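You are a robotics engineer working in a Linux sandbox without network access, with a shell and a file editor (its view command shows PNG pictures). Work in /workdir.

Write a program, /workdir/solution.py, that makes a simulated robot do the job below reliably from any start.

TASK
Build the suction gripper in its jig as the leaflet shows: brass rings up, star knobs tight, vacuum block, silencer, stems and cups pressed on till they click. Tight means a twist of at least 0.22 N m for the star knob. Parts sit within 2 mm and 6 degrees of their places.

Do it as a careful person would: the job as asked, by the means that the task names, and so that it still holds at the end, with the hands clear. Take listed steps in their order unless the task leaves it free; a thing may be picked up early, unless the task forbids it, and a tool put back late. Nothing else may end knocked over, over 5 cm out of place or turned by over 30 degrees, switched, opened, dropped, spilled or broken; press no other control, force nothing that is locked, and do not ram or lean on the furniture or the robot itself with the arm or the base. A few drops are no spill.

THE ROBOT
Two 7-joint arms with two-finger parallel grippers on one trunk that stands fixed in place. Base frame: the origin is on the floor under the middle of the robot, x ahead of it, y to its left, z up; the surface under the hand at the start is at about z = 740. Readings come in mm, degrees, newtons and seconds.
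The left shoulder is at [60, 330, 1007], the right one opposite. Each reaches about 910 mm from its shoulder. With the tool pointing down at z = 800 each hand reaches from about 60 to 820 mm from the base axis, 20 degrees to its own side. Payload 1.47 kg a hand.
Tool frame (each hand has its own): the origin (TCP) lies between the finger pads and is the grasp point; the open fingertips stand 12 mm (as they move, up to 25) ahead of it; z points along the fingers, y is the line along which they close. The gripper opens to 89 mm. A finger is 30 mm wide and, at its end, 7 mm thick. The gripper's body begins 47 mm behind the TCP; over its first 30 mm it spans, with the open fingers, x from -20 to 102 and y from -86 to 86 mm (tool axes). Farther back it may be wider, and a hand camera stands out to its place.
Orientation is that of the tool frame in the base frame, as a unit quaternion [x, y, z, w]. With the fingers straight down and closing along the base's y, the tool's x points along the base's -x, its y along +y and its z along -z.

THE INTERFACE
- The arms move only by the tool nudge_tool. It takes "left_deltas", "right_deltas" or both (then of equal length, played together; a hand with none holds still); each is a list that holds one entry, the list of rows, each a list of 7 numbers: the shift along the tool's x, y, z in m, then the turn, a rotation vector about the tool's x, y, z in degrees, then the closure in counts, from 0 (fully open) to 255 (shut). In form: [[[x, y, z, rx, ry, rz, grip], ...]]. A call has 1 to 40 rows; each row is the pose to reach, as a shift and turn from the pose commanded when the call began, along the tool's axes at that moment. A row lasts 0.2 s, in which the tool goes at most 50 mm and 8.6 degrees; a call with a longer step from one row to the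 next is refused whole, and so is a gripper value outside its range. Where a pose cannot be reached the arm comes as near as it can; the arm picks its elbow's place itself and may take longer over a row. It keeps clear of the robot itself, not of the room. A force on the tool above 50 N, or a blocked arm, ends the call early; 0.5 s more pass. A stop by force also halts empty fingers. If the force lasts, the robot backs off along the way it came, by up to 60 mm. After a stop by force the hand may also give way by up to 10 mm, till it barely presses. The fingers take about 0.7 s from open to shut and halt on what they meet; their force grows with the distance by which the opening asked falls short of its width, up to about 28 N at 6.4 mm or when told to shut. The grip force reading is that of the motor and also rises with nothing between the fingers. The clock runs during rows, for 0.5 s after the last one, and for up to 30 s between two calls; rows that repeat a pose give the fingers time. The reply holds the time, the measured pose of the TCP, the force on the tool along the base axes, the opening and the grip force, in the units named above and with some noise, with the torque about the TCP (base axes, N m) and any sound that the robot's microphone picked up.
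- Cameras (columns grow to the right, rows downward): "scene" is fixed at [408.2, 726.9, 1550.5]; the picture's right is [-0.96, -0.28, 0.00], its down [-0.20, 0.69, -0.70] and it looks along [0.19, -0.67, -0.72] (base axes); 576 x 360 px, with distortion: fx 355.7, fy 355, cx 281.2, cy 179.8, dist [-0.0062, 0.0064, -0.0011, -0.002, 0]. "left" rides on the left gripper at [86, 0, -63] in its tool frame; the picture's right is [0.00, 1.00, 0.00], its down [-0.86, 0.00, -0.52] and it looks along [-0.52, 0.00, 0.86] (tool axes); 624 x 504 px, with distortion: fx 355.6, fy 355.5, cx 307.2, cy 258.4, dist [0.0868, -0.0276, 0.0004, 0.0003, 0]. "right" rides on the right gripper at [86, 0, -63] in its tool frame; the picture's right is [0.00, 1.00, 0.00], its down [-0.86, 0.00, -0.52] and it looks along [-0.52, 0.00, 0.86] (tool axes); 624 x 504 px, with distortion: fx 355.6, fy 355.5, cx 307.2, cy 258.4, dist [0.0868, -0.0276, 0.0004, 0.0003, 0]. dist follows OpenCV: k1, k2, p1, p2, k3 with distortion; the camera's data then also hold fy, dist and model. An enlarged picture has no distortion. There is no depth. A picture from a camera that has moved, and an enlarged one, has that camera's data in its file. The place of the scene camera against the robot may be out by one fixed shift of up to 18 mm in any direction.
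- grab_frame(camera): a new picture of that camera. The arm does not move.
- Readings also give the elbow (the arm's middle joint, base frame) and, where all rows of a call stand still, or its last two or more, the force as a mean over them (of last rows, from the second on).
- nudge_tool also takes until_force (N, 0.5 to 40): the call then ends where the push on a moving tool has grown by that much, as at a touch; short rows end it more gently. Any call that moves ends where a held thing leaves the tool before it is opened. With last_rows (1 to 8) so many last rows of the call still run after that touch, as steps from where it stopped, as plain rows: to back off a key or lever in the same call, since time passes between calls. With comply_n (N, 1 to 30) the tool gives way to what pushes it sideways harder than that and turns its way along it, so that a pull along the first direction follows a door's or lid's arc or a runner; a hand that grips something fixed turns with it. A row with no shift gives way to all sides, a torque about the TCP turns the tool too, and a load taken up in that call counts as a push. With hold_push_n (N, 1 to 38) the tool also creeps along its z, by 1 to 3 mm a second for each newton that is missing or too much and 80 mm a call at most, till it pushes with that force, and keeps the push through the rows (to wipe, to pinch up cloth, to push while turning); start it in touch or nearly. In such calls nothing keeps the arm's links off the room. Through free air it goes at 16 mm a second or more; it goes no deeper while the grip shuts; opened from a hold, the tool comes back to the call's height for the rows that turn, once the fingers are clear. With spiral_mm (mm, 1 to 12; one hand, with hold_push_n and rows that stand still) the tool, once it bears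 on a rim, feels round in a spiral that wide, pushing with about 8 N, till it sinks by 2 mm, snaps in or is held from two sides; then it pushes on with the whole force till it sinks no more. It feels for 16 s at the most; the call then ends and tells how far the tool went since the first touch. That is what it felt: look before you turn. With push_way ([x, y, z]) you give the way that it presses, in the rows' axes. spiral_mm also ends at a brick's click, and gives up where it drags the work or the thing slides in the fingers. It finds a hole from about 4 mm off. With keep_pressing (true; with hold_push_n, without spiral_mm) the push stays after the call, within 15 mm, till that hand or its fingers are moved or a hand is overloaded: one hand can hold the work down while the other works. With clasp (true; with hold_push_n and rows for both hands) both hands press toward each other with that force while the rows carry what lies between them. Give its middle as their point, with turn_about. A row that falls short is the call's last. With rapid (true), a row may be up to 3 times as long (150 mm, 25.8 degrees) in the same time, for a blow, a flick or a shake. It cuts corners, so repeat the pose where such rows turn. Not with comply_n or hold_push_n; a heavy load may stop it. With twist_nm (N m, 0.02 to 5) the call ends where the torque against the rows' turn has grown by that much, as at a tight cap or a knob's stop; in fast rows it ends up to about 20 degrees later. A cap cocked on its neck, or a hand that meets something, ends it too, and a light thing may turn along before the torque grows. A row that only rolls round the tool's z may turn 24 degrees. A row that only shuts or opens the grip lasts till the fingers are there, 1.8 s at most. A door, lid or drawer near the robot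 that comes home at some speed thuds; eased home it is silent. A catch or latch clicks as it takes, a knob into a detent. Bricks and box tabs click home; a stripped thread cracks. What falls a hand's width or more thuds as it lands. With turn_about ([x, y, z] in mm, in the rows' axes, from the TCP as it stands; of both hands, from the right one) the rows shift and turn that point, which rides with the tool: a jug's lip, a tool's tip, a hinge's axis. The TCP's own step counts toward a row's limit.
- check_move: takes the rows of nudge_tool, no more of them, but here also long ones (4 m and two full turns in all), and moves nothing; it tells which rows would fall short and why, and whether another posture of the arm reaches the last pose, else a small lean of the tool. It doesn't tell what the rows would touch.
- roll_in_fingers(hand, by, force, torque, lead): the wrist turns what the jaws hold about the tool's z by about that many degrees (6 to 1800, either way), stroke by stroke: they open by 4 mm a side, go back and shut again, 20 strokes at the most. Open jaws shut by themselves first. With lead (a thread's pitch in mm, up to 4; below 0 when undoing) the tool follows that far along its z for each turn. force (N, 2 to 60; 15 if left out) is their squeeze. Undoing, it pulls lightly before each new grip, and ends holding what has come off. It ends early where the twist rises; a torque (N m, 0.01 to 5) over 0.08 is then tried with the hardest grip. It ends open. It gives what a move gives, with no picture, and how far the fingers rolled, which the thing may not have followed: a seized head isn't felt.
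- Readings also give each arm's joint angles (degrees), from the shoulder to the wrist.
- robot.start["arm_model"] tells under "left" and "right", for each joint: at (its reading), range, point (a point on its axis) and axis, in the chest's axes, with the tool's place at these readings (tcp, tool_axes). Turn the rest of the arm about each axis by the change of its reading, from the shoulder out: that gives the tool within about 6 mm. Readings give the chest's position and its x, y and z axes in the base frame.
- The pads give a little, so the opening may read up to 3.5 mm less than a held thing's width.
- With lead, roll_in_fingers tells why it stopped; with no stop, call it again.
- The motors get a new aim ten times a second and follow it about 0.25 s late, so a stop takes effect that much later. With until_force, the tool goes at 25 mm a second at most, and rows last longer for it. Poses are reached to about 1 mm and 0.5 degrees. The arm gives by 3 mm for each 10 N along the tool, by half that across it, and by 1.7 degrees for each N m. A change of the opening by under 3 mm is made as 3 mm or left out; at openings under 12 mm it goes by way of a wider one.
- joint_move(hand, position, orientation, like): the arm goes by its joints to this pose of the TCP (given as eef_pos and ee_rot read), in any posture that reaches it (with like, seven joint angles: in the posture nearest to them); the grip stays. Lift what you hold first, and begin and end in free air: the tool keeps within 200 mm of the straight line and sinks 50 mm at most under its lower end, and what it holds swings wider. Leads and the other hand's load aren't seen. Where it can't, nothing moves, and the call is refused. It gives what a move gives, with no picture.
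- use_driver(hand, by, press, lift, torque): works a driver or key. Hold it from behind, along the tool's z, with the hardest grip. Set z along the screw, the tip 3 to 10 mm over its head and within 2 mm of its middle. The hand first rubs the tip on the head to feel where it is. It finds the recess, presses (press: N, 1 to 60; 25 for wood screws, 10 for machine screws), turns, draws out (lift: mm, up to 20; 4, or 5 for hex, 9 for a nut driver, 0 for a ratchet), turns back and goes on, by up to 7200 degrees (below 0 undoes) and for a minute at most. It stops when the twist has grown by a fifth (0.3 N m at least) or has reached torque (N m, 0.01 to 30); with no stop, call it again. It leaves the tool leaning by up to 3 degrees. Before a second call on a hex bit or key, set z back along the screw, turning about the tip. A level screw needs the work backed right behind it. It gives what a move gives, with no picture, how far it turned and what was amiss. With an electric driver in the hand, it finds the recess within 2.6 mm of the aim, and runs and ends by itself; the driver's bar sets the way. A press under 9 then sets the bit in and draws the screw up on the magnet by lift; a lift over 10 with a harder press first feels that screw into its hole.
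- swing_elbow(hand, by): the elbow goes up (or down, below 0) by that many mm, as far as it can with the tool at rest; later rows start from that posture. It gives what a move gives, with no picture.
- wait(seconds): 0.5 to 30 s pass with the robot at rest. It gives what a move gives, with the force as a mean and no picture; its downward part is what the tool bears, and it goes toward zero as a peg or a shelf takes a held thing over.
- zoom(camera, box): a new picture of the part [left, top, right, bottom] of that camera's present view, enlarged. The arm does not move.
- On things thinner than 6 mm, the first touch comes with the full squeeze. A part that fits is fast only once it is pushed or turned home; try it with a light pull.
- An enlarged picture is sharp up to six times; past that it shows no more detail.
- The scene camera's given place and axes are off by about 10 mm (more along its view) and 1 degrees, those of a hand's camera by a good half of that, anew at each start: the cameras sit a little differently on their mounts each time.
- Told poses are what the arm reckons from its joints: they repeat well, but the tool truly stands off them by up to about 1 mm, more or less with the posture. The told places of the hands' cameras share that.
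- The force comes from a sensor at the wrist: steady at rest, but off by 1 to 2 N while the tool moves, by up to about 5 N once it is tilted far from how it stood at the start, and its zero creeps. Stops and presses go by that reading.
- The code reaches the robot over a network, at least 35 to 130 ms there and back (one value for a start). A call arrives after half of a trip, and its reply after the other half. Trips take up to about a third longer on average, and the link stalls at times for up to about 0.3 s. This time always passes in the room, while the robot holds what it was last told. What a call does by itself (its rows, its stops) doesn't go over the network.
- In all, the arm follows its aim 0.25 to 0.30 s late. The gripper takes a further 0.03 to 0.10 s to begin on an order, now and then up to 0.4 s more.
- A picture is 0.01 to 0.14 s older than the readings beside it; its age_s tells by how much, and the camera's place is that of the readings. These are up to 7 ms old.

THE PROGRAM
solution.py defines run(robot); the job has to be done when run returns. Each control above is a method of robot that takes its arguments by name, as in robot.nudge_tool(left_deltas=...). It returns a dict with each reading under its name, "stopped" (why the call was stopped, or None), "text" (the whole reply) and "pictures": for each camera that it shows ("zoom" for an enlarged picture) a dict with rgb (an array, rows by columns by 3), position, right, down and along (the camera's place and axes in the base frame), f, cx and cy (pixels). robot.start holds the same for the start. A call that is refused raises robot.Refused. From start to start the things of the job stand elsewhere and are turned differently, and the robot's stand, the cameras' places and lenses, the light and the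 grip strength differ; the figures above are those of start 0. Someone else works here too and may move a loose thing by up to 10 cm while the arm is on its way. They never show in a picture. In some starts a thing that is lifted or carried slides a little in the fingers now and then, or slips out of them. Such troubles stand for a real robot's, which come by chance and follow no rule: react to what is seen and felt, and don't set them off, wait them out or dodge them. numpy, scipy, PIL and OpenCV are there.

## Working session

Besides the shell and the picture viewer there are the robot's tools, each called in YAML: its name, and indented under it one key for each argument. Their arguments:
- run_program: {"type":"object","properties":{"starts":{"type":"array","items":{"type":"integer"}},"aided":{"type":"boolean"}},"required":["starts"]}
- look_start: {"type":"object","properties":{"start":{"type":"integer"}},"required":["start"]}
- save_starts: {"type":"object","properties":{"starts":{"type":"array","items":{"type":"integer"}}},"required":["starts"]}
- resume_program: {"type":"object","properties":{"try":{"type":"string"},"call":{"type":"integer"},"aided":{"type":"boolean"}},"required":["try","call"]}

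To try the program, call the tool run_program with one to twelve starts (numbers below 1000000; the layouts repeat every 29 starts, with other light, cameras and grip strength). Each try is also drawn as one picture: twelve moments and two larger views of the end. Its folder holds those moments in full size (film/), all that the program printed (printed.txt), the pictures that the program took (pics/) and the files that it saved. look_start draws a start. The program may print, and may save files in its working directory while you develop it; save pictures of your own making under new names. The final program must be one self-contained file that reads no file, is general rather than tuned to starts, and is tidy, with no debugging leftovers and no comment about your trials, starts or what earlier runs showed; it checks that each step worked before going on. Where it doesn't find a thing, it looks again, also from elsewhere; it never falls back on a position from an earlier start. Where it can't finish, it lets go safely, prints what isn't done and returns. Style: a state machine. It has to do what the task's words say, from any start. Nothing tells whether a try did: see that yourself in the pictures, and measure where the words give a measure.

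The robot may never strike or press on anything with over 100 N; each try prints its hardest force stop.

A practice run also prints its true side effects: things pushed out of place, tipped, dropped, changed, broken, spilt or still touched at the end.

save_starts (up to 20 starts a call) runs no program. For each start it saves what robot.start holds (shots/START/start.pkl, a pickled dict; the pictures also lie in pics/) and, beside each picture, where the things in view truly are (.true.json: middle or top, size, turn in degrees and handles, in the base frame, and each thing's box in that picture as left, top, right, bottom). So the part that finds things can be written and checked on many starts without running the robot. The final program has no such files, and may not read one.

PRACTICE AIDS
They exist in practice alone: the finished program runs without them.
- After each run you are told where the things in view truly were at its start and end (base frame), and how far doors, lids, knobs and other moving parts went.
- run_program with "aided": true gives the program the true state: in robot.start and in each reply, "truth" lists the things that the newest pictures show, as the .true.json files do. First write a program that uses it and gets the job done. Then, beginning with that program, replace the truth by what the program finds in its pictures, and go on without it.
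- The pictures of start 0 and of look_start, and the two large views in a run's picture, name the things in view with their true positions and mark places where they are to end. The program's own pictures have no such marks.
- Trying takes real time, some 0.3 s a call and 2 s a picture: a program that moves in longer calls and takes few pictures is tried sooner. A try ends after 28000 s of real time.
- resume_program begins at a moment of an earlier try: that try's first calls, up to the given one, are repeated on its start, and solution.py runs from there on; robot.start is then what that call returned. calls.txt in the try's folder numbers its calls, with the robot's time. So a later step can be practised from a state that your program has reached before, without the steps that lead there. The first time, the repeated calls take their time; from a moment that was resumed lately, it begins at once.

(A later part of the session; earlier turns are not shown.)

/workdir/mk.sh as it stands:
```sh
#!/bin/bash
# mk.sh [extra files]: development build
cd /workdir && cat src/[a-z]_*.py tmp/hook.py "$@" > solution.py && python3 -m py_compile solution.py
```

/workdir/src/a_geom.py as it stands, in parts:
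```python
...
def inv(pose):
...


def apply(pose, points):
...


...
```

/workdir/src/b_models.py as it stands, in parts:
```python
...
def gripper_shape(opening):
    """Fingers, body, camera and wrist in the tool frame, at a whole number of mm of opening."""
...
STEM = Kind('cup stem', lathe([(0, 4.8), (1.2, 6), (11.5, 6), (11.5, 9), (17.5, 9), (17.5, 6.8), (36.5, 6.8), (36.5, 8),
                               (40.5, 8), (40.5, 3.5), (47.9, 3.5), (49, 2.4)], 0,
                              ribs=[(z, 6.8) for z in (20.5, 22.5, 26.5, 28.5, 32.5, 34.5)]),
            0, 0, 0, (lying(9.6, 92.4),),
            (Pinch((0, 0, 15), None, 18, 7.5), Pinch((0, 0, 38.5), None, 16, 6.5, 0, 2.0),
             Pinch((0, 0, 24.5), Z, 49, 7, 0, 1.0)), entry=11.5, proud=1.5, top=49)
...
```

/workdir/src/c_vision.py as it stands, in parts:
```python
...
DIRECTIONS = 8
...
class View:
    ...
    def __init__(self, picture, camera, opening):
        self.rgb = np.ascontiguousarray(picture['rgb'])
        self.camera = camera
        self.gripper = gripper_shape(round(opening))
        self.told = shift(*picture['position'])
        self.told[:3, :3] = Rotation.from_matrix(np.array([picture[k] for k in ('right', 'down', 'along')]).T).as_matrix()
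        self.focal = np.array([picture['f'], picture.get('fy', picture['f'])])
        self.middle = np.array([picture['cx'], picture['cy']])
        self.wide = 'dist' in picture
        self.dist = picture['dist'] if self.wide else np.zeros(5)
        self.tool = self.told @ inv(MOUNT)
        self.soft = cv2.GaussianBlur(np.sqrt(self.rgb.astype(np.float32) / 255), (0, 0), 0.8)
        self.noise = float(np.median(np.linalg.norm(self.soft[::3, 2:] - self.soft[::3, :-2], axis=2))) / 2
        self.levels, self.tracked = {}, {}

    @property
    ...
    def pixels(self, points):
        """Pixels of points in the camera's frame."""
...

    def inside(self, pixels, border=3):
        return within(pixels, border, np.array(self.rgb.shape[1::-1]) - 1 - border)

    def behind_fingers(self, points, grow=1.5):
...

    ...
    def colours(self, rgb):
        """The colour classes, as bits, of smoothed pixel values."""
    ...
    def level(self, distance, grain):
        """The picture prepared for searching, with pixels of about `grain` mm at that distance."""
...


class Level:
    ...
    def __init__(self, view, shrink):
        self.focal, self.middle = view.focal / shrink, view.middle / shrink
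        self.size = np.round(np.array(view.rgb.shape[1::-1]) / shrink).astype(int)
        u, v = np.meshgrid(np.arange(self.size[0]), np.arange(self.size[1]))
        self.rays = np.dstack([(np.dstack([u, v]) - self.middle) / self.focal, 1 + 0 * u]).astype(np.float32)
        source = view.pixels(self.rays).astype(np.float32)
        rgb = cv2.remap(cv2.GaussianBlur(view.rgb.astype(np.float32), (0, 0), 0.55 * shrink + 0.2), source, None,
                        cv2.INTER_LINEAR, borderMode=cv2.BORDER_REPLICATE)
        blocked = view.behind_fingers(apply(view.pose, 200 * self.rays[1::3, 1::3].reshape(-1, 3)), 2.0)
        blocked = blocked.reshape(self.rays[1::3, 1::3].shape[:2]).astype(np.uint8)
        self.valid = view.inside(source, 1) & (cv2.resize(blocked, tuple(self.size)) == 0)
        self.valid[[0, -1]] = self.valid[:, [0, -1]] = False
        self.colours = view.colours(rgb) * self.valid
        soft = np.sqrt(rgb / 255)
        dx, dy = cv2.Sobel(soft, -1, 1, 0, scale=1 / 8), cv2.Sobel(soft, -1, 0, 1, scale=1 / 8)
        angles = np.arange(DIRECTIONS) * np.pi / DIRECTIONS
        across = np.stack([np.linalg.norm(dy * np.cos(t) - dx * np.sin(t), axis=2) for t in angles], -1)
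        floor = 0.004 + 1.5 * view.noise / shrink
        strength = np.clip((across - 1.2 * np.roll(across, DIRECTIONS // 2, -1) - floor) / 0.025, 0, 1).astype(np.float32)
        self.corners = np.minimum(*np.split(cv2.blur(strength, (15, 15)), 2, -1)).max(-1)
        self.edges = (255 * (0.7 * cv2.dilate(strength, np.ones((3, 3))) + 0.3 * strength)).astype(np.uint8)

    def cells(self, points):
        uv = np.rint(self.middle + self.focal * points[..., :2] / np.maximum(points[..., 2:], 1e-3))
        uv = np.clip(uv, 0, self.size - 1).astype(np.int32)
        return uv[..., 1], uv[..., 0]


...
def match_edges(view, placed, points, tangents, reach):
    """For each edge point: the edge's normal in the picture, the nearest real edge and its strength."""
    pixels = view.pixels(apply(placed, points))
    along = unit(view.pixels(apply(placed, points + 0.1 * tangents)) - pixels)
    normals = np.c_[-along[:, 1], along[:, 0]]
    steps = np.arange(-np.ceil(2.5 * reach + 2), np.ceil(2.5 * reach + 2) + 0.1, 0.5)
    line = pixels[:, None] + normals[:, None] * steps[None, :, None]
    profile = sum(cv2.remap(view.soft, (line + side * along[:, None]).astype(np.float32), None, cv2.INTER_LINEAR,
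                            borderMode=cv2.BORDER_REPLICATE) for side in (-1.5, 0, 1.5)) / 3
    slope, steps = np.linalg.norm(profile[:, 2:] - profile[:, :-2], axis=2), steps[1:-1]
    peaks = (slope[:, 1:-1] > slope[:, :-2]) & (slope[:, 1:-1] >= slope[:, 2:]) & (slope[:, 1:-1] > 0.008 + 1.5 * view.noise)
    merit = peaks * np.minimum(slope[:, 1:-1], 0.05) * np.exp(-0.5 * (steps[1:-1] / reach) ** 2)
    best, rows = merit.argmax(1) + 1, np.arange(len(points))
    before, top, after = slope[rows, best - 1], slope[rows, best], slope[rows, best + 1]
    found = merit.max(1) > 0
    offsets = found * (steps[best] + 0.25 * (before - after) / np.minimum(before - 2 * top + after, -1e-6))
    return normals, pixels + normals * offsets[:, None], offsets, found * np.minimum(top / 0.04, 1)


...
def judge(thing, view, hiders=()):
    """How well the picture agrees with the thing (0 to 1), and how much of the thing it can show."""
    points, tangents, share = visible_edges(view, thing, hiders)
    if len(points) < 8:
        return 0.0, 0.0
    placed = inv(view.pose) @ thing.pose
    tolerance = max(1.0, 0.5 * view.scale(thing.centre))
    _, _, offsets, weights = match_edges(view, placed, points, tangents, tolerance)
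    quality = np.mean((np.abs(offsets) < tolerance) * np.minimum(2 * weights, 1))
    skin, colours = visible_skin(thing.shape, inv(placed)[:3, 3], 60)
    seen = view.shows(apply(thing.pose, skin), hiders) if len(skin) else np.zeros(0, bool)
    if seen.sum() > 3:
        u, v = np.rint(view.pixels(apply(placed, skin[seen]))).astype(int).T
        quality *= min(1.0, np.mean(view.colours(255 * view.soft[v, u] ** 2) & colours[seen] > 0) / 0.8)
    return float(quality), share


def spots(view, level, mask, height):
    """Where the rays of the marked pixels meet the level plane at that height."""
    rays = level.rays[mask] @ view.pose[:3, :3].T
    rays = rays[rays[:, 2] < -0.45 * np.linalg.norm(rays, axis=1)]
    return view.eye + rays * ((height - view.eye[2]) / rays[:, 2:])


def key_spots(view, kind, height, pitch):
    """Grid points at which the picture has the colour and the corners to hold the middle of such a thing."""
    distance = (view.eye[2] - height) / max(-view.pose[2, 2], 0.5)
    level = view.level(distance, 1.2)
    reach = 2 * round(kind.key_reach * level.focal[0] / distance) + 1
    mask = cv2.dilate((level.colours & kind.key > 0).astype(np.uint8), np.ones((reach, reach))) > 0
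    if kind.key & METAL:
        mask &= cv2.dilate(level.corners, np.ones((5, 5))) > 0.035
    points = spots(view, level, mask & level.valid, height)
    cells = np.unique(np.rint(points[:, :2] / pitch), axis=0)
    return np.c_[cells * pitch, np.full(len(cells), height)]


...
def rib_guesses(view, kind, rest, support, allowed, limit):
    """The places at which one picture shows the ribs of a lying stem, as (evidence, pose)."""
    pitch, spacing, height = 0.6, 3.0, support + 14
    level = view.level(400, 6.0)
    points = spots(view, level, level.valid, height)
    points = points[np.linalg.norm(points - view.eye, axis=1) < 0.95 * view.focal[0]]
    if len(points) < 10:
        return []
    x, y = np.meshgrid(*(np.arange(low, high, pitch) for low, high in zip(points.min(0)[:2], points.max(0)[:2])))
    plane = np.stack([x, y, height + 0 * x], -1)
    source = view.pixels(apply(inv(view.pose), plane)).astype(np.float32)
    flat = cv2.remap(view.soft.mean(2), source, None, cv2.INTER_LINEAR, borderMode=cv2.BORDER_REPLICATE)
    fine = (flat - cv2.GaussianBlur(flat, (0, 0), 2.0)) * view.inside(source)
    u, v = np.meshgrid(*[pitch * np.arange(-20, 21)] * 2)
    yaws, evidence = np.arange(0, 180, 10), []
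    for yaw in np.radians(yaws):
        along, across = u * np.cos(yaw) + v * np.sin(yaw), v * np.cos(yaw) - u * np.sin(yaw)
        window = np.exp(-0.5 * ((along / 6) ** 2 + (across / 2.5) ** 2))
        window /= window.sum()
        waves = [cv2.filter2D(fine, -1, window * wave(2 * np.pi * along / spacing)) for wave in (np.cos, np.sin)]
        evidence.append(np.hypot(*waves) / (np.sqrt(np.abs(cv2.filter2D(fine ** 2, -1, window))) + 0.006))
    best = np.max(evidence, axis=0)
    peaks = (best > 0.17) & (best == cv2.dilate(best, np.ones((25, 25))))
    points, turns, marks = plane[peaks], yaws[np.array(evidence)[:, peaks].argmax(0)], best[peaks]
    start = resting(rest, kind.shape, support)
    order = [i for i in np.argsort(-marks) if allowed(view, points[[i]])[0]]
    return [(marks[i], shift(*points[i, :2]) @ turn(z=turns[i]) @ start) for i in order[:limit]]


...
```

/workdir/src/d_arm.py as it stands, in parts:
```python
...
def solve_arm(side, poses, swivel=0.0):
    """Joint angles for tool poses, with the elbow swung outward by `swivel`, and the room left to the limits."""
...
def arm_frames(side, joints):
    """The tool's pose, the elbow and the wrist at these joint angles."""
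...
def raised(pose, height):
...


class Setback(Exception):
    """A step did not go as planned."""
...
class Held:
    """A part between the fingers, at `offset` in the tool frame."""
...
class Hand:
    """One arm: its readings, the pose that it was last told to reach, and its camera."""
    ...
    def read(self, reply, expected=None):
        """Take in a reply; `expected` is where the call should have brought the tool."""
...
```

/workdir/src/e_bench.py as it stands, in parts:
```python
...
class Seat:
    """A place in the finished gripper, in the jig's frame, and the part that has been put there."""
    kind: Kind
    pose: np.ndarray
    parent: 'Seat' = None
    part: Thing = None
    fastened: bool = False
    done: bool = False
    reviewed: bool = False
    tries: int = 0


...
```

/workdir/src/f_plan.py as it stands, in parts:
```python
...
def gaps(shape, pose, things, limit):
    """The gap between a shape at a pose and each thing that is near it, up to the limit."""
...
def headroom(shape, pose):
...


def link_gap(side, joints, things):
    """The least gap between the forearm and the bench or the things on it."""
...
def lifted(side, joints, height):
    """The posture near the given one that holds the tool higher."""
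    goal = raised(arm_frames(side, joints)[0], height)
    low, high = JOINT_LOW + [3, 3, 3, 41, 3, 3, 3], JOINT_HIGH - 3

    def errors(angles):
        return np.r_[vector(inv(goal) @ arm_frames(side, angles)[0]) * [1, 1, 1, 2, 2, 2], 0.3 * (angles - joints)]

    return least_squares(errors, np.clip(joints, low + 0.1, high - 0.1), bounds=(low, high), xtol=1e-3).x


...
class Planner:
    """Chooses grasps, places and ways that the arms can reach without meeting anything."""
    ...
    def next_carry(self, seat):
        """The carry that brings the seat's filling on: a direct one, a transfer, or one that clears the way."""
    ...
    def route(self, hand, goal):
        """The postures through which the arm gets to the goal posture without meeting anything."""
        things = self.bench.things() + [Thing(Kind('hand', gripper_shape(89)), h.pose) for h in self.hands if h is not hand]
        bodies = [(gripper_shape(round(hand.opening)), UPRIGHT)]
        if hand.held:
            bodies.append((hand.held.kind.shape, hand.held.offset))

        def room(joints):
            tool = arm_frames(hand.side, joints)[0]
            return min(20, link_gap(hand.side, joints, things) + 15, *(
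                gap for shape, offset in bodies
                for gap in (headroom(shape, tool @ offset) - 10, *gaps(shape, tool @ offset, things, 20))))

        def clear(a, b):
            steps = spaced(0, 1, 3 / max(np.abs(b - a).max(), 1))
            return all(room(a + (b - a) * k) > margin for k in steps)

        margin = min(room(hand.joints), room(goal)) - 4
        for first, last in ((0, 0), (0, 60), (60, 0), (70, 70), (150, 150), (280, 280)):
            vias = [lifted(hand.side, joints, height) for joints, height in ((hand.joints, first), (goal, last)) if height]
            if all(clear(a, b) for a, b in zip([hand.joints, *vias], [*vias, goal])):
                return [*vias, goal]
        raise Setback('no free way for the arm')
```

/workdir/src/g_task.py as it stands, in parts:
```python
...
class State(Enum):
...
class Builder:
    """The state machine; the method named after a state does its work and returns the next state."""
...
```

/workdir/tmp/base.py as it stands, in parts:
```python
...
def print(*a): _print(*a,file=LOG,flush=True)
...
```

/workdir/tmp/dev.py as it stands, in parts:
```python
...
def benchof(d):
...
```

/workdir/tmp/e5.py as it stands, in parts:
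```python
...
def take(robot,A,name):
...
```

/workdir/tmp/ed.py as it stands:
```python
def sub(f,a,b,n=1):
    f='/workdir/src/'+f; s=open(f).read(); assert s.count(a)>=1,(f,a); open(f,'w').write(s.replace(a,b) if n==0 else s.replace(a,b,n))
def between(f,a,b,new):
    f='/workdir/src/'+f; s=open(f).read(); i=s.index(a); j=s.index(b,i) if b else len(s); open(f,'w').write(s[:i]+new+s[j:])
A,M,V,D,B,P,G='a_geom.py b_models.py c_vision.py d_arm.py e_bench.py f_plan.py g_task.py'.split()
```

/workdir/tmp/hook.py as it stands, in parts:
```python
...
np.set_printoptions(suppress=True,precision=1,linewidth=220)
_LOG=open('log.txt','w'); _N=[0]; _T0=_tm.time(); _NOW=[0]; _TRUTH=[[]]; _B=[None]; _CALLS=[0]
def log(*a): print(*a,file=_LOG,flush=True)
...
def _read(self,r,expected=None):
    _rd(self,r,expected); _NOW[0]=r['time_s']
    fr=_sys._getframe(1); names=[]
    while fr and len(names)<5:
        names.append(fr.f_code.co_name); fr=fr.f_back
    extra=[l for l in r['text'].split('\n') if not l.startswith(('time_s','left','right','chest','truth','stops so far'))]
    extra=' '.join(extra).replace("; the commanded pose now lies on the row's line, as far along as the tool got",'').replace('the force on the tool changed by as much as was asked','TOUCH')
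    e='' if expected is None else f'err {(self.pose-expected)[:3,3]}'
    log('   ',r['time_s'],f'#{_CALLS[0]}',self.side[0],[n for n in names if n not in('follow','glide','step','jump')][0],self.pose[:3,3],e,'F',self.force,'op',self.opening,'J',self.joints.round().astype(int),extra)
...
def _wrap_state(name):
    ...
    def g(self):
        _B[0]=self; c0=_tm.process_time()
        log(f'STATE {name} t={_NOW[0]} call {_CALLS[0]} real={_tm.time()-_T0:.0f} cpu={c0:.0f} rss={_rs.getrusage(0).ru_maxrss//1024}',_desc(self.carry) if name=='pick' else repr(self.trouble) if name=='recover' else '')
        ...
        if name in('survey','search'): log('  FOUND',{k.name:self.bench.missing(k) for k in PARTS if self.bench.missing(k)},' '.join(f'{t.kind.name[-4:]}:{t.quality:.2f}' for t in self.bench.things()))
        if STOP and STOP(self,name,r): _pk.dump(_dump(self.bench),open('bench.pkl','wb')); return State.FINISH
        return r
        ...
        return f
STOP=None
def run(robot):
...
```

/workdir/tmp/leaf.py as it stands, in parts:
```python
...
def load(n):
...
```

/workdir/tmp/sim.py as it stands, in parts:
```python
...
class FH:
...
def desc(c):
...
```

View /workdir/tmp/m.png

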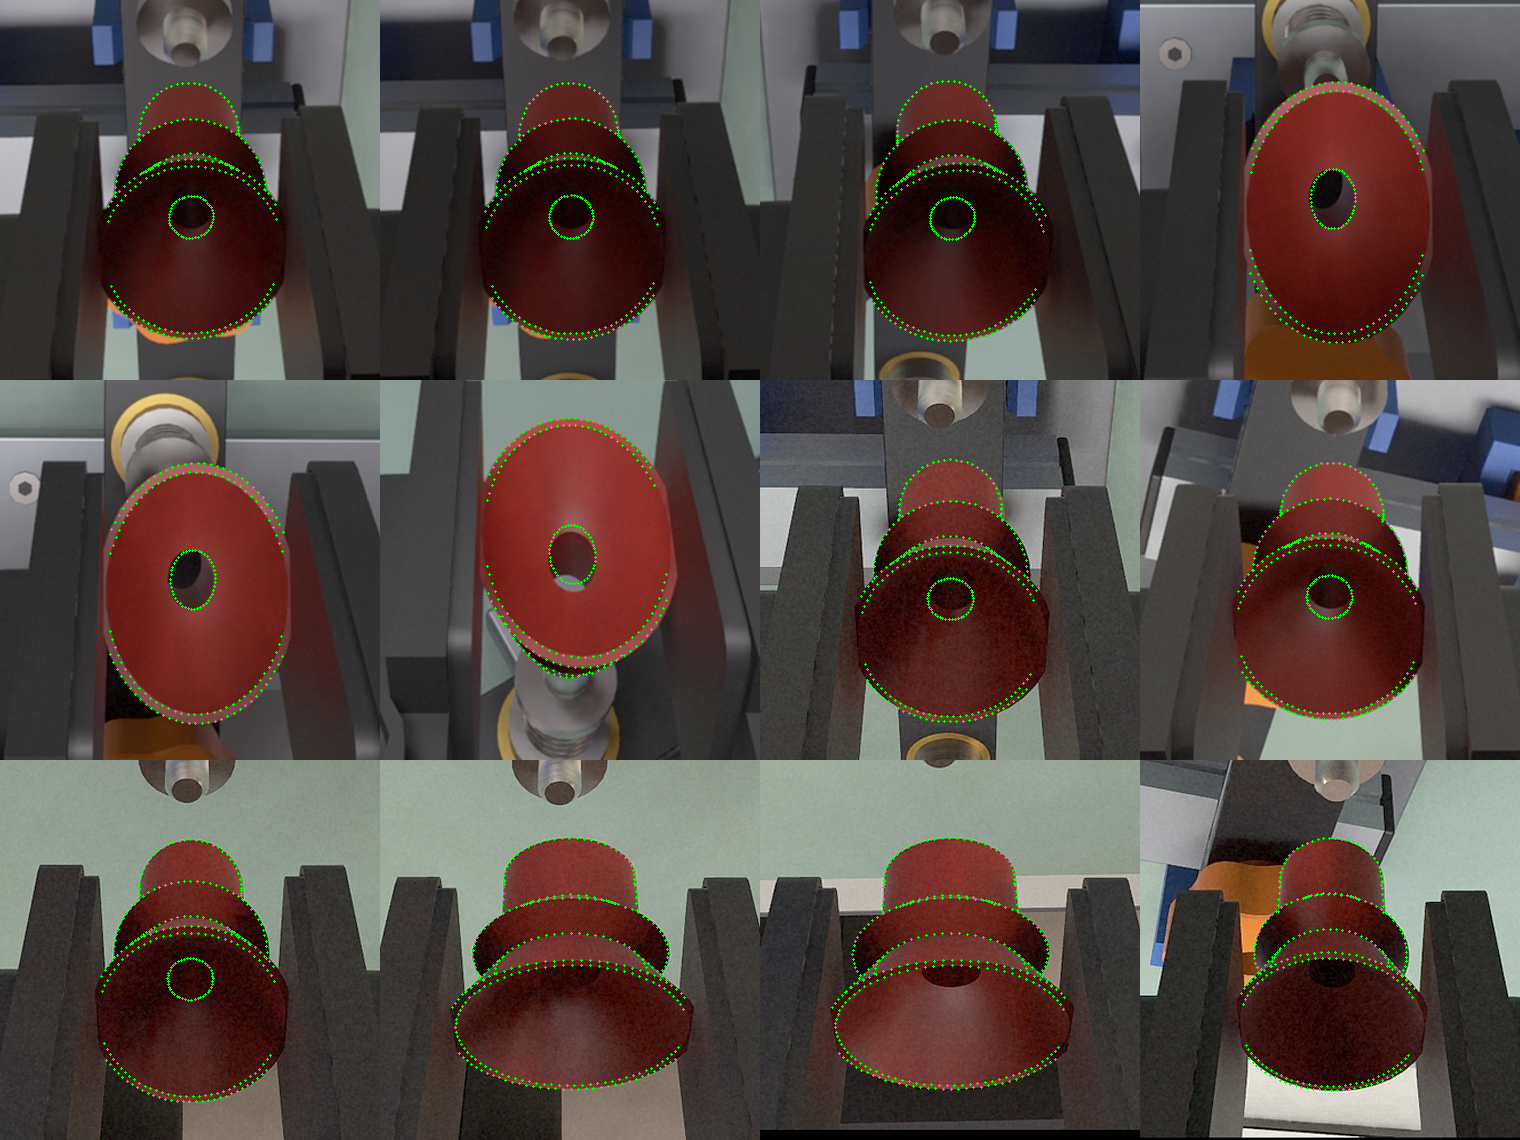

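```bash
cd /workdir && cat tmp/sim.py | head -60
```

```text
# offline: plan the whole job on a stored bench
exec(open('/workdir/tmp/dev.py').read())
K={k.name:k for k in (BEAM,ARM,KNOB,BLOCK,SILENCER,STEM,CUP,JIG,RACK,BIN,LEAFLET)}
class FH:
    def __init__(s,side):
        s.side=side; s.parked=True; s.held=None; s.opening=88
        s.pose=overhead(380,450*np.sign(SHOULDER[side][1])); s.joints=solve_arm(side,s.pose)[0][0]
def loadbench(f):
    d=pickle.load(open(f,'rb')); B=Bench(); mat=None
    if isinstance(d,dict): mat=d['mat']; d=d['things']
    for n,p,q in d:
        t=Thing(K[n],p,q)
        if t.kind is JIG: B.jig=t
        elif t.kind in PARTS: B.loose.append(t)
        else: B.fixtures.append(t)
    B.mat=B.jig.pose[:2,3]+np.array([[-230,-500],[170,500]]) if mat is None else mat
    return B
def desc(c):
    t,l=c.take,c.leave; o=inv(t.pose)@c.part.pose
    return f"{c.part.kind.name:12s} {c.hand.side[0]} at {c.part.centre[:2].round()} tilt {angle_between(t.pose[:3,2],-UP):.0f} w {t.span:.0f}/{t.opening:.0f} sw {t.swivel} cost {t.cost:.1f} -> {'seat' if c.seat else 'SPOT'} {l.target[:2,3].round()} tilt {angle_between(l.pose[:3,2],-UP):.0f} hd {heading(l.pose[:3,2]+l.pose[:3,0]):.0f} op {l.opening:.0f} sw {l.swivel} cost {l.cost:.1f}"
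def simulate(B,verbose=True,routes=True):
    H=[FH('right'),FH('left')]; P=Planner(B,H); n=0; T0=time.time(); notes=[]
    def go(h,pose,sw):
        if not routes: return ''
        for o in H:
            if o is not h and not o.parked:
                o.pose=overhead(380,450*np.sign(SHOULDER[o.side][1])); q=solve_arm(o.side,o.pose)[0][0]
                try: P.route(o,q)
                except Setback: notes.append('noroute-park')
                o.joints=q; o.parked=True
        q=solve_arm(h.side,pose,sw)[0][0]
        try: r=len(P.route(h,q))
        except Setback: r='X'; notes.append('noroute')
        h.joints=q; h.pose=pose; h.parked=False
        return str(r)
    def at(h,pose,sw): h.pose=pose; h.joints=solve_arm(h.side,pose,sw)[0][0]
    while n<30:
        seat=next((s for s in B.seats if not s.done),None)
        if seat is None: break
        n+=1; t0=time.time()
        if not any(p.kind is seat.kind for p in B.loose): notes.append('missing '+seat.kind.name); seat.done=True; continue
        c=(seat.kind is ARM and P.clearing()) or P.next_carry(seat)
        if not c: notes.append('NOPLAN '+seat.kind.name); seat.done=True; continue
        t1=time.time(); h=c.hand
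        r=go(h,c.take.before,c.take.swivel); B.loose.remove(c.part); at(h,c.take.after,c.take.swivel)
        h.opening=c.take.width; h.held=Held(c.part.kind,inv(c.take.pose)@c.part.pose,1)
        r+=go(h,c.leave.before,c.leave.swivel); h.held=None; h.opening=c.leave.opening
        extra=''
        if c.seat:
            seat.part=Thing(seat.kind,B.place_of(seat)); seat.done=True
            st,h2=P.from_above(apply(seat.part.pose,seat.kind.top*UP),seat.kind.work_opening,seat.part)
            if st is None: notes.append('noabove')
            else: r+=go(h2,st.before,st.swivel); extra=f' above {h2.side[0]} {st.cost:.1f}'
        else: B.loose.append(Thing(c.part.kind,c.leave.target)); notes.append('T:'+c.part.kind.name)
        if c.take.least<0: notes.append('tight:'+c.part.kind.name)
        if c.cost>7: notes.append(f'{c.part.kind.name}:{c.cost:.0f}')
        if verbose: print(f'  {t1-t0:4.1f}+{time.time()-t1:3.1f}s',desc(c),'legs',r,extra,flush=True)
    return n,round(time.time()-T0),notes
if __name__=='__main__':
    for a in sys.argv[1:]:
```

```bash
cd /workdir && cat > tmp/t.py <<'E'
__name__='x'
exec(open('tmp/sim.py').read())
B=benchof(pickle.load(open('runs/019_start13/s0359_choose.pkl','rb'))['bench'])
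H=[FH('right'),FH('left')]; P=Planner(B,H)
seat=next(s for s in B.seats if not s.done); c=P.next_carry(seat); print(desc(c))
h=c.hand; B.loose.remove(c.part); h.pose=c.take.after; h.joints=solve_arm(h.side,h.pose,c.take.swivel)[0][0]; h.opening=18; h.held=Held(STEM,inv(c.take.pose)@c.part.pose,1)
q=solve_arm(h.side,c.leave.before,c.leave.swivel)[0][0]; print(h.joints,q)
things=B.things()
def rm(j):
    tool=arm_frames(h.side,j)[0]; g=gripper_shape(18)
    return [link_gap(h.side,j,things)+15,headroom(g,tool)-10,min(gaps(g,tool,things,20),default=20),*tool[:3,3]]
for k in np.linspace(0,1,11): print(np.array(rm(h.joints+(q-h.joints)*k)).round())
a,b=lifted(h.side,h.joints,150),lifted(h.side,q,150); print(a,b)
for k in np.linspace(0,1,11): print(np.array(rm(a+(b-a)*k)).round(),np.array(rm(b+(q-b)*k)).round())
t=time.time()
try: print(P.route(h,q))
except Setback as e: print(e)
print(time.time()-t)
E
python3 tmp/t.py
```

```text
Traceback (most recent call last):
  File "/workdir/tmp/t.py", line 2, in <module>
    exec(open('tmp/sim.py').read())
    ~~~~^^^^^^^^^^^^^^^^^^^^^^^^^^^
  File "<string>", line 2, in <module>
  File "<string>", line 4, in <module>
  File "/workdir/src/e_bench.py", line 9, in <module>
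    @dataclass(eq=False)
     ~~~~~~~~~^^^^^^^^^^
AttributeError: 'NoneType' object has no attribute '__dict__'. Did you mean: '__dir__'?
```

```bash
cd /workdir && sed -i "s/parent: 'Seat' = None/parent: object = None/" src/e_bench.py && python3 tmp/t.py
```

```text
cup stem     r at [ 701. -127.] tilt 0 w 18/30 sw 0 cost 0.8 -> seat [499. -85.] tilt 92 hd 0 op 30 sw 40 cost 1.5
[ 17.83  49.36   0.    68.19   0.    62.45 -96.86] [ -17.99   43.91   63.64  153.87 -151.16  111.56  145.63]
[ 285.   47.   20.  700. -124.  821.]
[ 243.   -9.  -10.  642. -170.  771.]
[ 207.  -40.  -20.  590. -213.  741.]
[ 121.  -50.  -17.  552. -250.  729.]
[  99.  -52.  -14.  531. -276.  729.]
[  84.  -47.  -17.  526. -287.  738.]
[ 137.  -44.   -9.  531. -278.  753.]
[ 136.  -26.   -9.  538. -249.  774.]
[ 139.   -2.    3.  537. -202.  802.]
[ 146.   33.   -5.  520. -144.  839.]
[154.  73.  20. 481. -85. 885.]
[ 17.83  43.05   0.    54.77  -0.    80.58 -96.86] [ -48.67   50.9   102.28  156.99 -147.36  106.05  121.79]
[ 402.  195.   20.  699. -125.  971.] [ 272.  216.   20.  481.  -84. 1033.]
[ 365.  114.   20.  659. -177.  893.] [ 259.  200.   20.  481.  -80. 1014.]
[ 309.   59.   20.  616. -219.  841.] [246. 183.  20. 481. -77. 995.]
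[ 266.   29.   17.  581. -248.  809.] [234. 167.  20. 481. -75. 978.]
[ 238.   14.   12.  559. -264.  795.] [222. 151.  20. 480. -74. 961.]
[ 226.   13.    8.  551. -264.  796.] [209. 136.  20. 480. -74. 945.]
[ 227.   26.    8.  553. -247.  811.] [197. 121.  20. 479. -75. 931.]
[ 236.   53.   20.  556. -215.  843.] [186. 108.  20. 479. -77. 917.]
[ 251.   97.   20.  552. -172.  892.] [175.  95.  20. 479. -79. 905.]
[ 264.  159.   20.  529. -125.  958.] [164.  83.  20. 480. -82. 894.]
[ 272.  216.   20.  481.  -84. 1033.] [154.  73.  20. 481. -85. 885.]
no free way for the arm
0.8438968658447266
```

```bash
cd /workdir && cat > tmp/e.py <<'E'
exec(open('/workdir/tmp/ed.py').read())
between(P,"        for first, last in ((0, 0)","        raise Setback('no free way",'''        for (first, last), middle in itertools.chain(zip(RISES, itertools.repeat(0)), itertools.product(RISES[3:], (150, 300))):
            start, end = lifted(hand.side, hand.joints, first), lifted(hand.side, goal, last)
            vias = [start] * bool(first) + [lifted(hand.side, (start + end) / 2, middle)] * bool(middle) + [end] * bool(last)
            if all(clear(a, b) for a, b in zip([hand.joints, *vias], [*vias, goal])):
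                return [*vias, goal]
''')
sub(P,"for (first, last), middle in itertools.chain(zip(RISES, itertools.repeat(0)), itertools.product(RISES[3:], (150, 300))):","for first, middle, last in RISES:")
sub(P,"TRUNK = ","""RISES = ((0, 0, 0), (0, 0, 60), (60, 0, 0), (70, 0, 70), (150, 0, 150), (0, 200, 0), (70, 200, 70), (280, 0, 280),
         (150, 200, 150), (70, 350, 70), (280, 300, 280))
TRUNK = """)
sub(P,'''    goal = raised(arm_frames(side, joints)[0], height)
''','''    if not height:
        return joints
    goal = raised(arm_frames(side, joints)[0], height)
''')
E
python3 tmp/e.py; python3 tmp/t.py | tail -2
python3 - <<'E'
s=open('/workdir/tmp/hook.py').read()
s=s.replace("        if STOP and STOP(self,name,r)","        if _CALLS[0]>CAP: log('CAPPED'); return State.FINISH\n        if STOP and STOP(self,name,r)")
s=s.replace("STOP=None","""_si=Builder.sinks_in
def _sinks(hand,goal,depth):
    k=hand.held.kind.name; r=_si(hand,goal,depth); log('  SINK',k,r,'h %.1f'%(hand.pose-goal)[2,3] if r else '',(hand.pose-goal)[:2,3]); return r
Builder.sinks_in=staticmethod(_sinks)
_bd=Hand.bear_down
def _bear(self,u,force,*a):
    n=_CALLS[0]; _PEAK[0]=0; _bd(self,u,force,*a); log('  BEAR limit',force,'peak %.0f'%(_PEAK[0]-u[2]),'calls',_CALLS[0]-n,'clicked',self.clicked)
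Hand.bear_down=_bear
CAP=1000
STOP=None""")
s=s.replace("_B=[None];","_B=[None]; _PEAK=[0];").replace("_NOW[0]=r['time_s']","_NOW[0]=r['time_s']; _PEAK[0]=max(_PEAK[0],self.force[2])")
open('/workdir/tmp/hook.py','w').write(s)
E
./mk.sh; rm -rf runs/00[3-9]_* runs/01[0-4]_*
```

```text
[array([ -4.75,  20.04,  38.61, 113.92, -62.33,  92.74,   4.99]), array([ -17.99,   43.91,   63.64,  153.87, -151.16,  111.56,  145.63])]
1.4299015998840332
```

run_program:
  starts: [4,5,7,19,0,2,3,6]
  aided: true

```text
start 4: the simulator could not run this start; take another

start 5: the simulator could not run this start; take another

start 7: the simulator could not run this start; take another

start 19: the simulator could not run this start; take another

start 0: the simulator could not run this start; take another

start 2: the simulator could not run this start; take another

start 3: the simulator could not run this start; take another

start 6: the simulator could not run this start; take another
```

```bash
cd /workdir; ls -la runs | tail -25; free -m; df -h /workdir /tmp | cat; python3 -c "import solution; print('import ok')"; ls
```

```text
drwxr-xr-x  4 agent agent  4096 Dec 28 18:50 016_start19
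drwxr-xr-x  4 agent agent  4096 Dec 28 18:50 016_start2
drwxr-xr-x  4 agent agent  4096 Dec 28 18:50 016_start6
drwxr-xr-x  4 agent agent  4096 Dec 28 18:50 016_start9
drwxr-xr-x  4 agent agent  4096 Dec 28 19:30 017_start0
drwxr-xr-x  4 agent agent  4096 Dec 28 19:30 017_start1
drwxr-xr-x  4 agent agent  4096 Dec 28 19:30 017_start3
drwxr-xr-x  4 agent agent 12288 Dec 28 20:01 018_start1
drwxr-xr-x  4 agent agent 12288 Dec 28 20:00 018_start2
drwxr-xr-x  4 agent agent 20480 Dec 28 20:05 018_start4
drwxr-xr-x  4 agent agent  4096 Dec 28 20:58 019_start1
drwxr-xr-x  4 agent agent  4096 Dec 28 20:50 019_start13
drwxr-xr-x  4 agent agent  4096 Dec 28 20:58 019_start19
drwxr-xr-x  4 agent agent 12288 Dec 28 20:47 019_start4
drwxr-xr-x  4 agent agent 24576 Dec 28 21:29 019_start5
drwxr-xr-x  4 agent agent 65536 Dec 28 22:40 019_start7
drwxr-xr-x  3 agent agent  4096 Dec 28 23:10 020_start1
drwxr-xr-x  4 agent agent  4096 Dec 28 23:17 021_start0
drwxr-xr-x  4 agent agent  4096 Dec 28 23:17 021_start19
drwxr-xr-x  4 agent agent  4096 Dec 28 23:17 021_start2
drwxr-xr-x  4 agent agent  4096 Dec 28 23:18 021_start3
drwxr-xr-x  4 agent agent  4096 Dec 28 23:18 021_start4
drwxr-xr-x  4 agent agent  4096 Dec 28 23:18 021_start5
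drwxr-xr-x  4 agent agent  4096 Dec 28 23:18 021_start6
drwxr-xr-x  4 agent agent  4096 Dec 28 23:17 021_start7
               total        used        free      shared  buff/cache   available
Mem:            3984         320        3722          13         130        3663
Swap:              0           0           0
Filesystem      Size  Used Avail Use% Mounted on
/dev/vda        252G  5.4G   76G   7% /
/dev/vda        252G  5.4G   76G   7% /
import ok
__pycache__
cl.sh
lg.sh
log.txt
mk.sh
old
pics
runs
shots
solution.py
src
start0
tmp
```

```bash
cd /workdir && for s in 0 2 3 4 5 6 7 19; do echo "== $s"; ls runs/021_start$s | grep -v '^v' | tr '\n' ' '; echo; tail -2 runs/021_start$s/log.txt | cut -c1-200; grep STATE runs/021_start$s/log.txt | tail -1 | cut -c1-150; ls -la --time-style=full-iso runs/021_start$s/log.txt; done; dmesg 2>/dev/null | tail -5; ps aux --sort=-rss | head -5
```

```text
== 0
log.txt pics printed.txt solution.py 
      view 26 left zoom
      view 27 left zoom
STATE survey t=0.0 call 0 real=0 cpu=1 rss=119 
-rw-r--r-- 1 agent agent 2855 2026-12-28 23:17:48.858047260 +0000 runs/021_start0/log.txt
== 2
log.txt pics printed.txt solution.py 
      view 26 left zoom
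      view 27 left zoom
STATE survey t=0.0 call 0 real=0 cpu=1 rss=119 
-rw-r--r-- 1 agent agent 2843 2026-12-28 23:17:50.321125757 +0000 runs/021_start2/log.txt
== 3
log.txt pics printed.txt solution.py 
      view 26 left zoom
      view 27 left zoom
STATE survey t=0.0 call 0 real=0 cpu=1 rss=119 
-rw-r--r-- 1 agent agent 2850 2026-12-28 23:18:12.482697433 +0000 runs/021_start3/log.txt
== 4
log.txt pics printed.txt solution.py 
      view 26 left zoom
      view 27 left zoom
STATE survey t=0.0 call 0 real=0 cpu=1 rss=118 
-rw-r--r-- 1 agent agent 2858 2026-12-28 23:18:19.107062130 +0000 runs/021_start4/log.txt
== 5
log.txt pics printed.txt solution.py 
      view 26 left zoom
      view 27 left zoom
STATE survey t=0.0 call 0 real=1 cpu=1 rss=119 
-rw-r--r-- 1 agent agent 2837 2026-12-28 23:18:08.286948828 +0000 runs/021_start5/log.txt
== 6
log.txt pics printed.txt solution.py 
      view 26 left zoom
      view 27 left zoom
STATE survey t=0.0 call 0 real=0 cpu=1 rss=119 
-rw-r--r-- 1 agent agent 2843 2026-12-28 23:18:12.395301117 +0000 runs/021_start6/log.txt
== 7
log.txt pics printed.txt solution.py 
      view 26 left zoom
      view 27 left zoom
STATE survey t=0.0 call 0 real=0 cpu=1 rss=119 
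-rw-r--r-- 1 agent agent 2843 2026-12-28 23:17:51.550949579 +0000 runs/021_start7/log.txt
== 19
log.txt pics printed.txt solution.py 
      view 26 left zoom
      view 27 left zoom
STATE survey t=0.0 call 0 real=0 cpu=1 rss=118 
-rw-r--r-- 1 agent agent 2822 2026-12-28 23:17:44.323870189 +0000 runs/021_start19/log.txt
USER       PID %CPU %MEM    VSZ   RSS TTY      STAT START   TIME COMMAND
root         1  0.4  0.3  66408 13844 ?        S<Ll 17:02   1:45 /process_api --firecracker-init --addr 0.0.0.0:2024 --max-ws-buffer-size 32768 --block-local-connections --log-vsock-port 5002 --control-vsock-port 5001 --listen-vsock-port 2024 --tcp-readiness-only --auth-required
agent    10717  0.0  0.1   7112  4236 ?        R    23:28   0:00 ps aux --sort=-rss
agent      447  0.0  0.0   6096  3564 ?        Ss   17:02   0:00 bash /dev/fd/3
```

```bash
cd /workdir && cat > tmp/e.py <<'E'
exec(open('/workdir/tmp/ed.py').read())
sub(V,'''        self.soft = cv2.GaussianBlur(np.sqrt(self.rgb.astype(np.float32) / 255), (0, 0), 0.8)
        self.noise = float(np.median(np.linalg.norm(self.soft[::3, 2:] - self.soft[::3, :-2], axis=2))) / 2
''','''        soft = cv2.GaussianBlur(np.sqrt(self.rgb.astype(np.float32) / 255), (0, 0), 0.8)
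        self.noise = float(np.median(np.linalg.norm(soft[::3, 2:] - soft[::3, :-2], axis=2))) / 2
        self.soft = (soft * 65000).astype(np.uint16)
''')
sub(V,'''    def inside(self, pixels''','''    def sample(self, pixels):
        """The root of the smoothed colour, from 0 to 1, at a table of pixels."""
        values = cv2.remap(self.soft, pixels.astype(np.float32), None, cv2.INTER_LINEAR, borderMode=cv2.BORDER_REPLICATE)
        return values / np.float32(65000)

    def inside(self, pixels''')
sub(V,'''    profile = sum(cv2.remap(view.soft, (line + side * along[:, None]).astype(np.float32), None, cv2.INTER_LINEAR,
                            borderMode=cv2.BORDER_REPLICATE) for side in (-1.5, 0, 1.5)) / 3
''','''    profile = sum(view.sample(line + side * along[:, None]) for side in (-1.5, 0, 1.5)) / 3
''')
sub(V,'''        u, v = np.rint(view.pixels(apply(placed, skin[seen]))).astype(int).T
        quality *= min(1.0, np.mean(view.colours(255 * view.soft[v, u] ** 2) & colours[seen] > 0) / 0.8)
''','''        rgb = 255 * view.sample(view.pixels(apply(placed, skin[seen]))[None]) ** 2
        quality *= min(1.0, np.mean(view.colours(rgb) & colours[seen] > 0) / 0.8)
''')
sub(V,'''    source = view.pixels(apply(inv(view.pose), plane)).astype(np.float32)
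    flat = cv2.remap(view.soft.mean(2), source, None, cv2.INTER_LINEAR, borderMode=cv2.BORDER_REPLICATE)
''','''    source = view.pixels(apply(inv(view.pose), plane))
    flat = view.sample(source).mean(2)
''')
between(V,"        u, v = np.meshgrid(np.arange(self.size[0])","    def cells(self",'''        rays = self.rays(*np.indices(self.size[::-1]))
        source = view.pixels(rays).astype(np.float32)
        rgb = cv2.remap(cv2.GaussianBlur(view.rgb.astype(np.float32), (0, 0), 0.55 * shrink + 0.2), source, None,
                        cv2.INTER_LINEAR, borderMode=cv2.BORDER_REPLICATE)
        blocked = np.array([view.behind_fingers(apply(view.pose, 200 * row), 2.0) for row in rays[1::3, 1::3]], np.uint8)
        self.valid = view.inside(source, 1) & (cv2.resize(blocked, tuple(self.size)) == 0)
        self.valid[[0, -1]] = self.valid[:, [0, -1]] = False
        self.colours = view.colours(rgb) * self.valid
        soft = np.sqrt(rgb / 255)
        dx, dy = cv2.Sobel(soft, -1, 1, 0, scale=1 / 8), cv2.Sobel(soft, -1, 0, 1, scale=1 / 8)
        angles = np.linspace(0, np.pi, DIRECTIONS, endpoint=False, dtype=np.float32)
        across = np.stack([np.linalg.norm(dy * np.cos(t) - dx * np.sin(t), axis=2) for t in angles], -1)
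        floor = float(0.004 + 1.5 * view.noise / shrink)
        strength = np.clip((across - 1.2 * np.roll(across, DIRECTIONS // 2, -1) - floor) / 0.025, 0, 1)
        self.corners = cv2.dilate(np.minimum(*np.split(cv2.blur(strength, (15, 15)), 2, -1)).max(-1), np.ones((5, 5))) > 0.035
        self.edges = (255 * (0.7 * cv2.dilate(strength, np.ones((3, 3))) + 0.3 * strength)).astype(np.uint8)

    def rays(self, v, u):
        return np.stack([*((np.array([u, v]).T - self.middle) / self.focal).T, np.ones(u.shape)], -1)

''')
sub(V,"        mask &= cv2.dilate(level.corners, np.ones((5, 5))) > 0.035\n","        mask &= level.corners\n")
sub(V,"rays = level.rays[mask] @","rays = level.rays(*np.nonzero(mask)) @")
E
python3 tmp/e.py; grep -n "\.soft\|\.rays\|corners" src/*.py | cut -c1-140; python3 tmp/mem.py
```

```text
src/a_geom.py:86:def loop(corners):
src/a_geom.py:87:    return [(corners[i - 1], corners[i]) for i in range(len(corners))]
src/c_vision.py:60:        self.soft = (soft * 65000).astype(np.uint16)
src/c_vision.py:91:        values = cv2.remap(self.soft, pixels.astype(np.float32), None, cv2.INTER_LINEAR, borderMode=cv2.BORDER_REPLICATE)
src/c_vision.py:142:        rays = self.rays(*np.indices(self.size[::-1]))
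src/c_vision.py:156:        self.corners = cv2.dilate(np.minimum(*np.split(cv2.blur(strength, (15, 15)), 2, -1)).max(-1), np.ones((5, 5))) >
src/c_vision.py:286:    rays = level.rays(*np.nonzero(mask)) @ view.pose[:3, :3].T
src/c_vision.py:292:    """Grid points at which the picture has the colour and the corners to hold the middle of such a thing."""
src/c_vision.py:298:        mask &= level.corners
src/c_vision.py:496:        gaps = [apply(inv(view.pose @ correction) @ move @ jig.pose, corners) - seen for view, seen in sightings]
src/c_vision.py:501:    corners, sightings = np.array([(x, y, 20) for x in (-50, 50) for y in (-100, 100)]), []
src/c_vision.py:506:            sightings.append((view, apply(inv(view.pose) @ rough.pose, corners)))
import now 99 peak 99 cpu 1
views now 201 peak 201 cpu 1
(503, 624, 3) (503, 624, 3)
jig now 236 peak 274 cpu 7
cal now 237 peak 274 cpu 8
cal now 237 peak 274 cpu 9
map now 278 peak 310 cpu 20
find now 381 peak 391 cpu 72
[('beam', 0.61), ('knob', 0.88), ('knob', 0.81), ('lock', 0.82), (' cup', 0.78), (' cup', 0.76), (' cup', 0.75), (' cup', 0.71), (' arm', 0.96), (' arm', 0.9), ('stem', 0.77), ('stem', 0.73), ('stem', 0.73), ('stem', 0.63), ('ncer', 0.56)]
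[[np.float64(1.5), np.float64(2.2), np.float64(3.4)], [np.float64(1.5), np.float64(2.2), np.float64(3.4)], [np.float64(2.2), np.float64(3.4)], [np.float64(2.2), np.float64(3.4)], [np.float64(1.0), np.float64(1.5), np.float64(2.2), np.float64(3.4)], [np.float64(1.5), np.float64(2.2), np.float64(11.4)], [np.float64(1.0), np.float64(1.5), np.float64(2.2), np.float64(11.4)], [np.float64(1.0), np.float64(1.5), np.float64(2.2), np.float64(3.4)]]
```

```bash
cd /workdir && rm -rf runs/021_* && ./mk.sh
```

```text
(no output)
```

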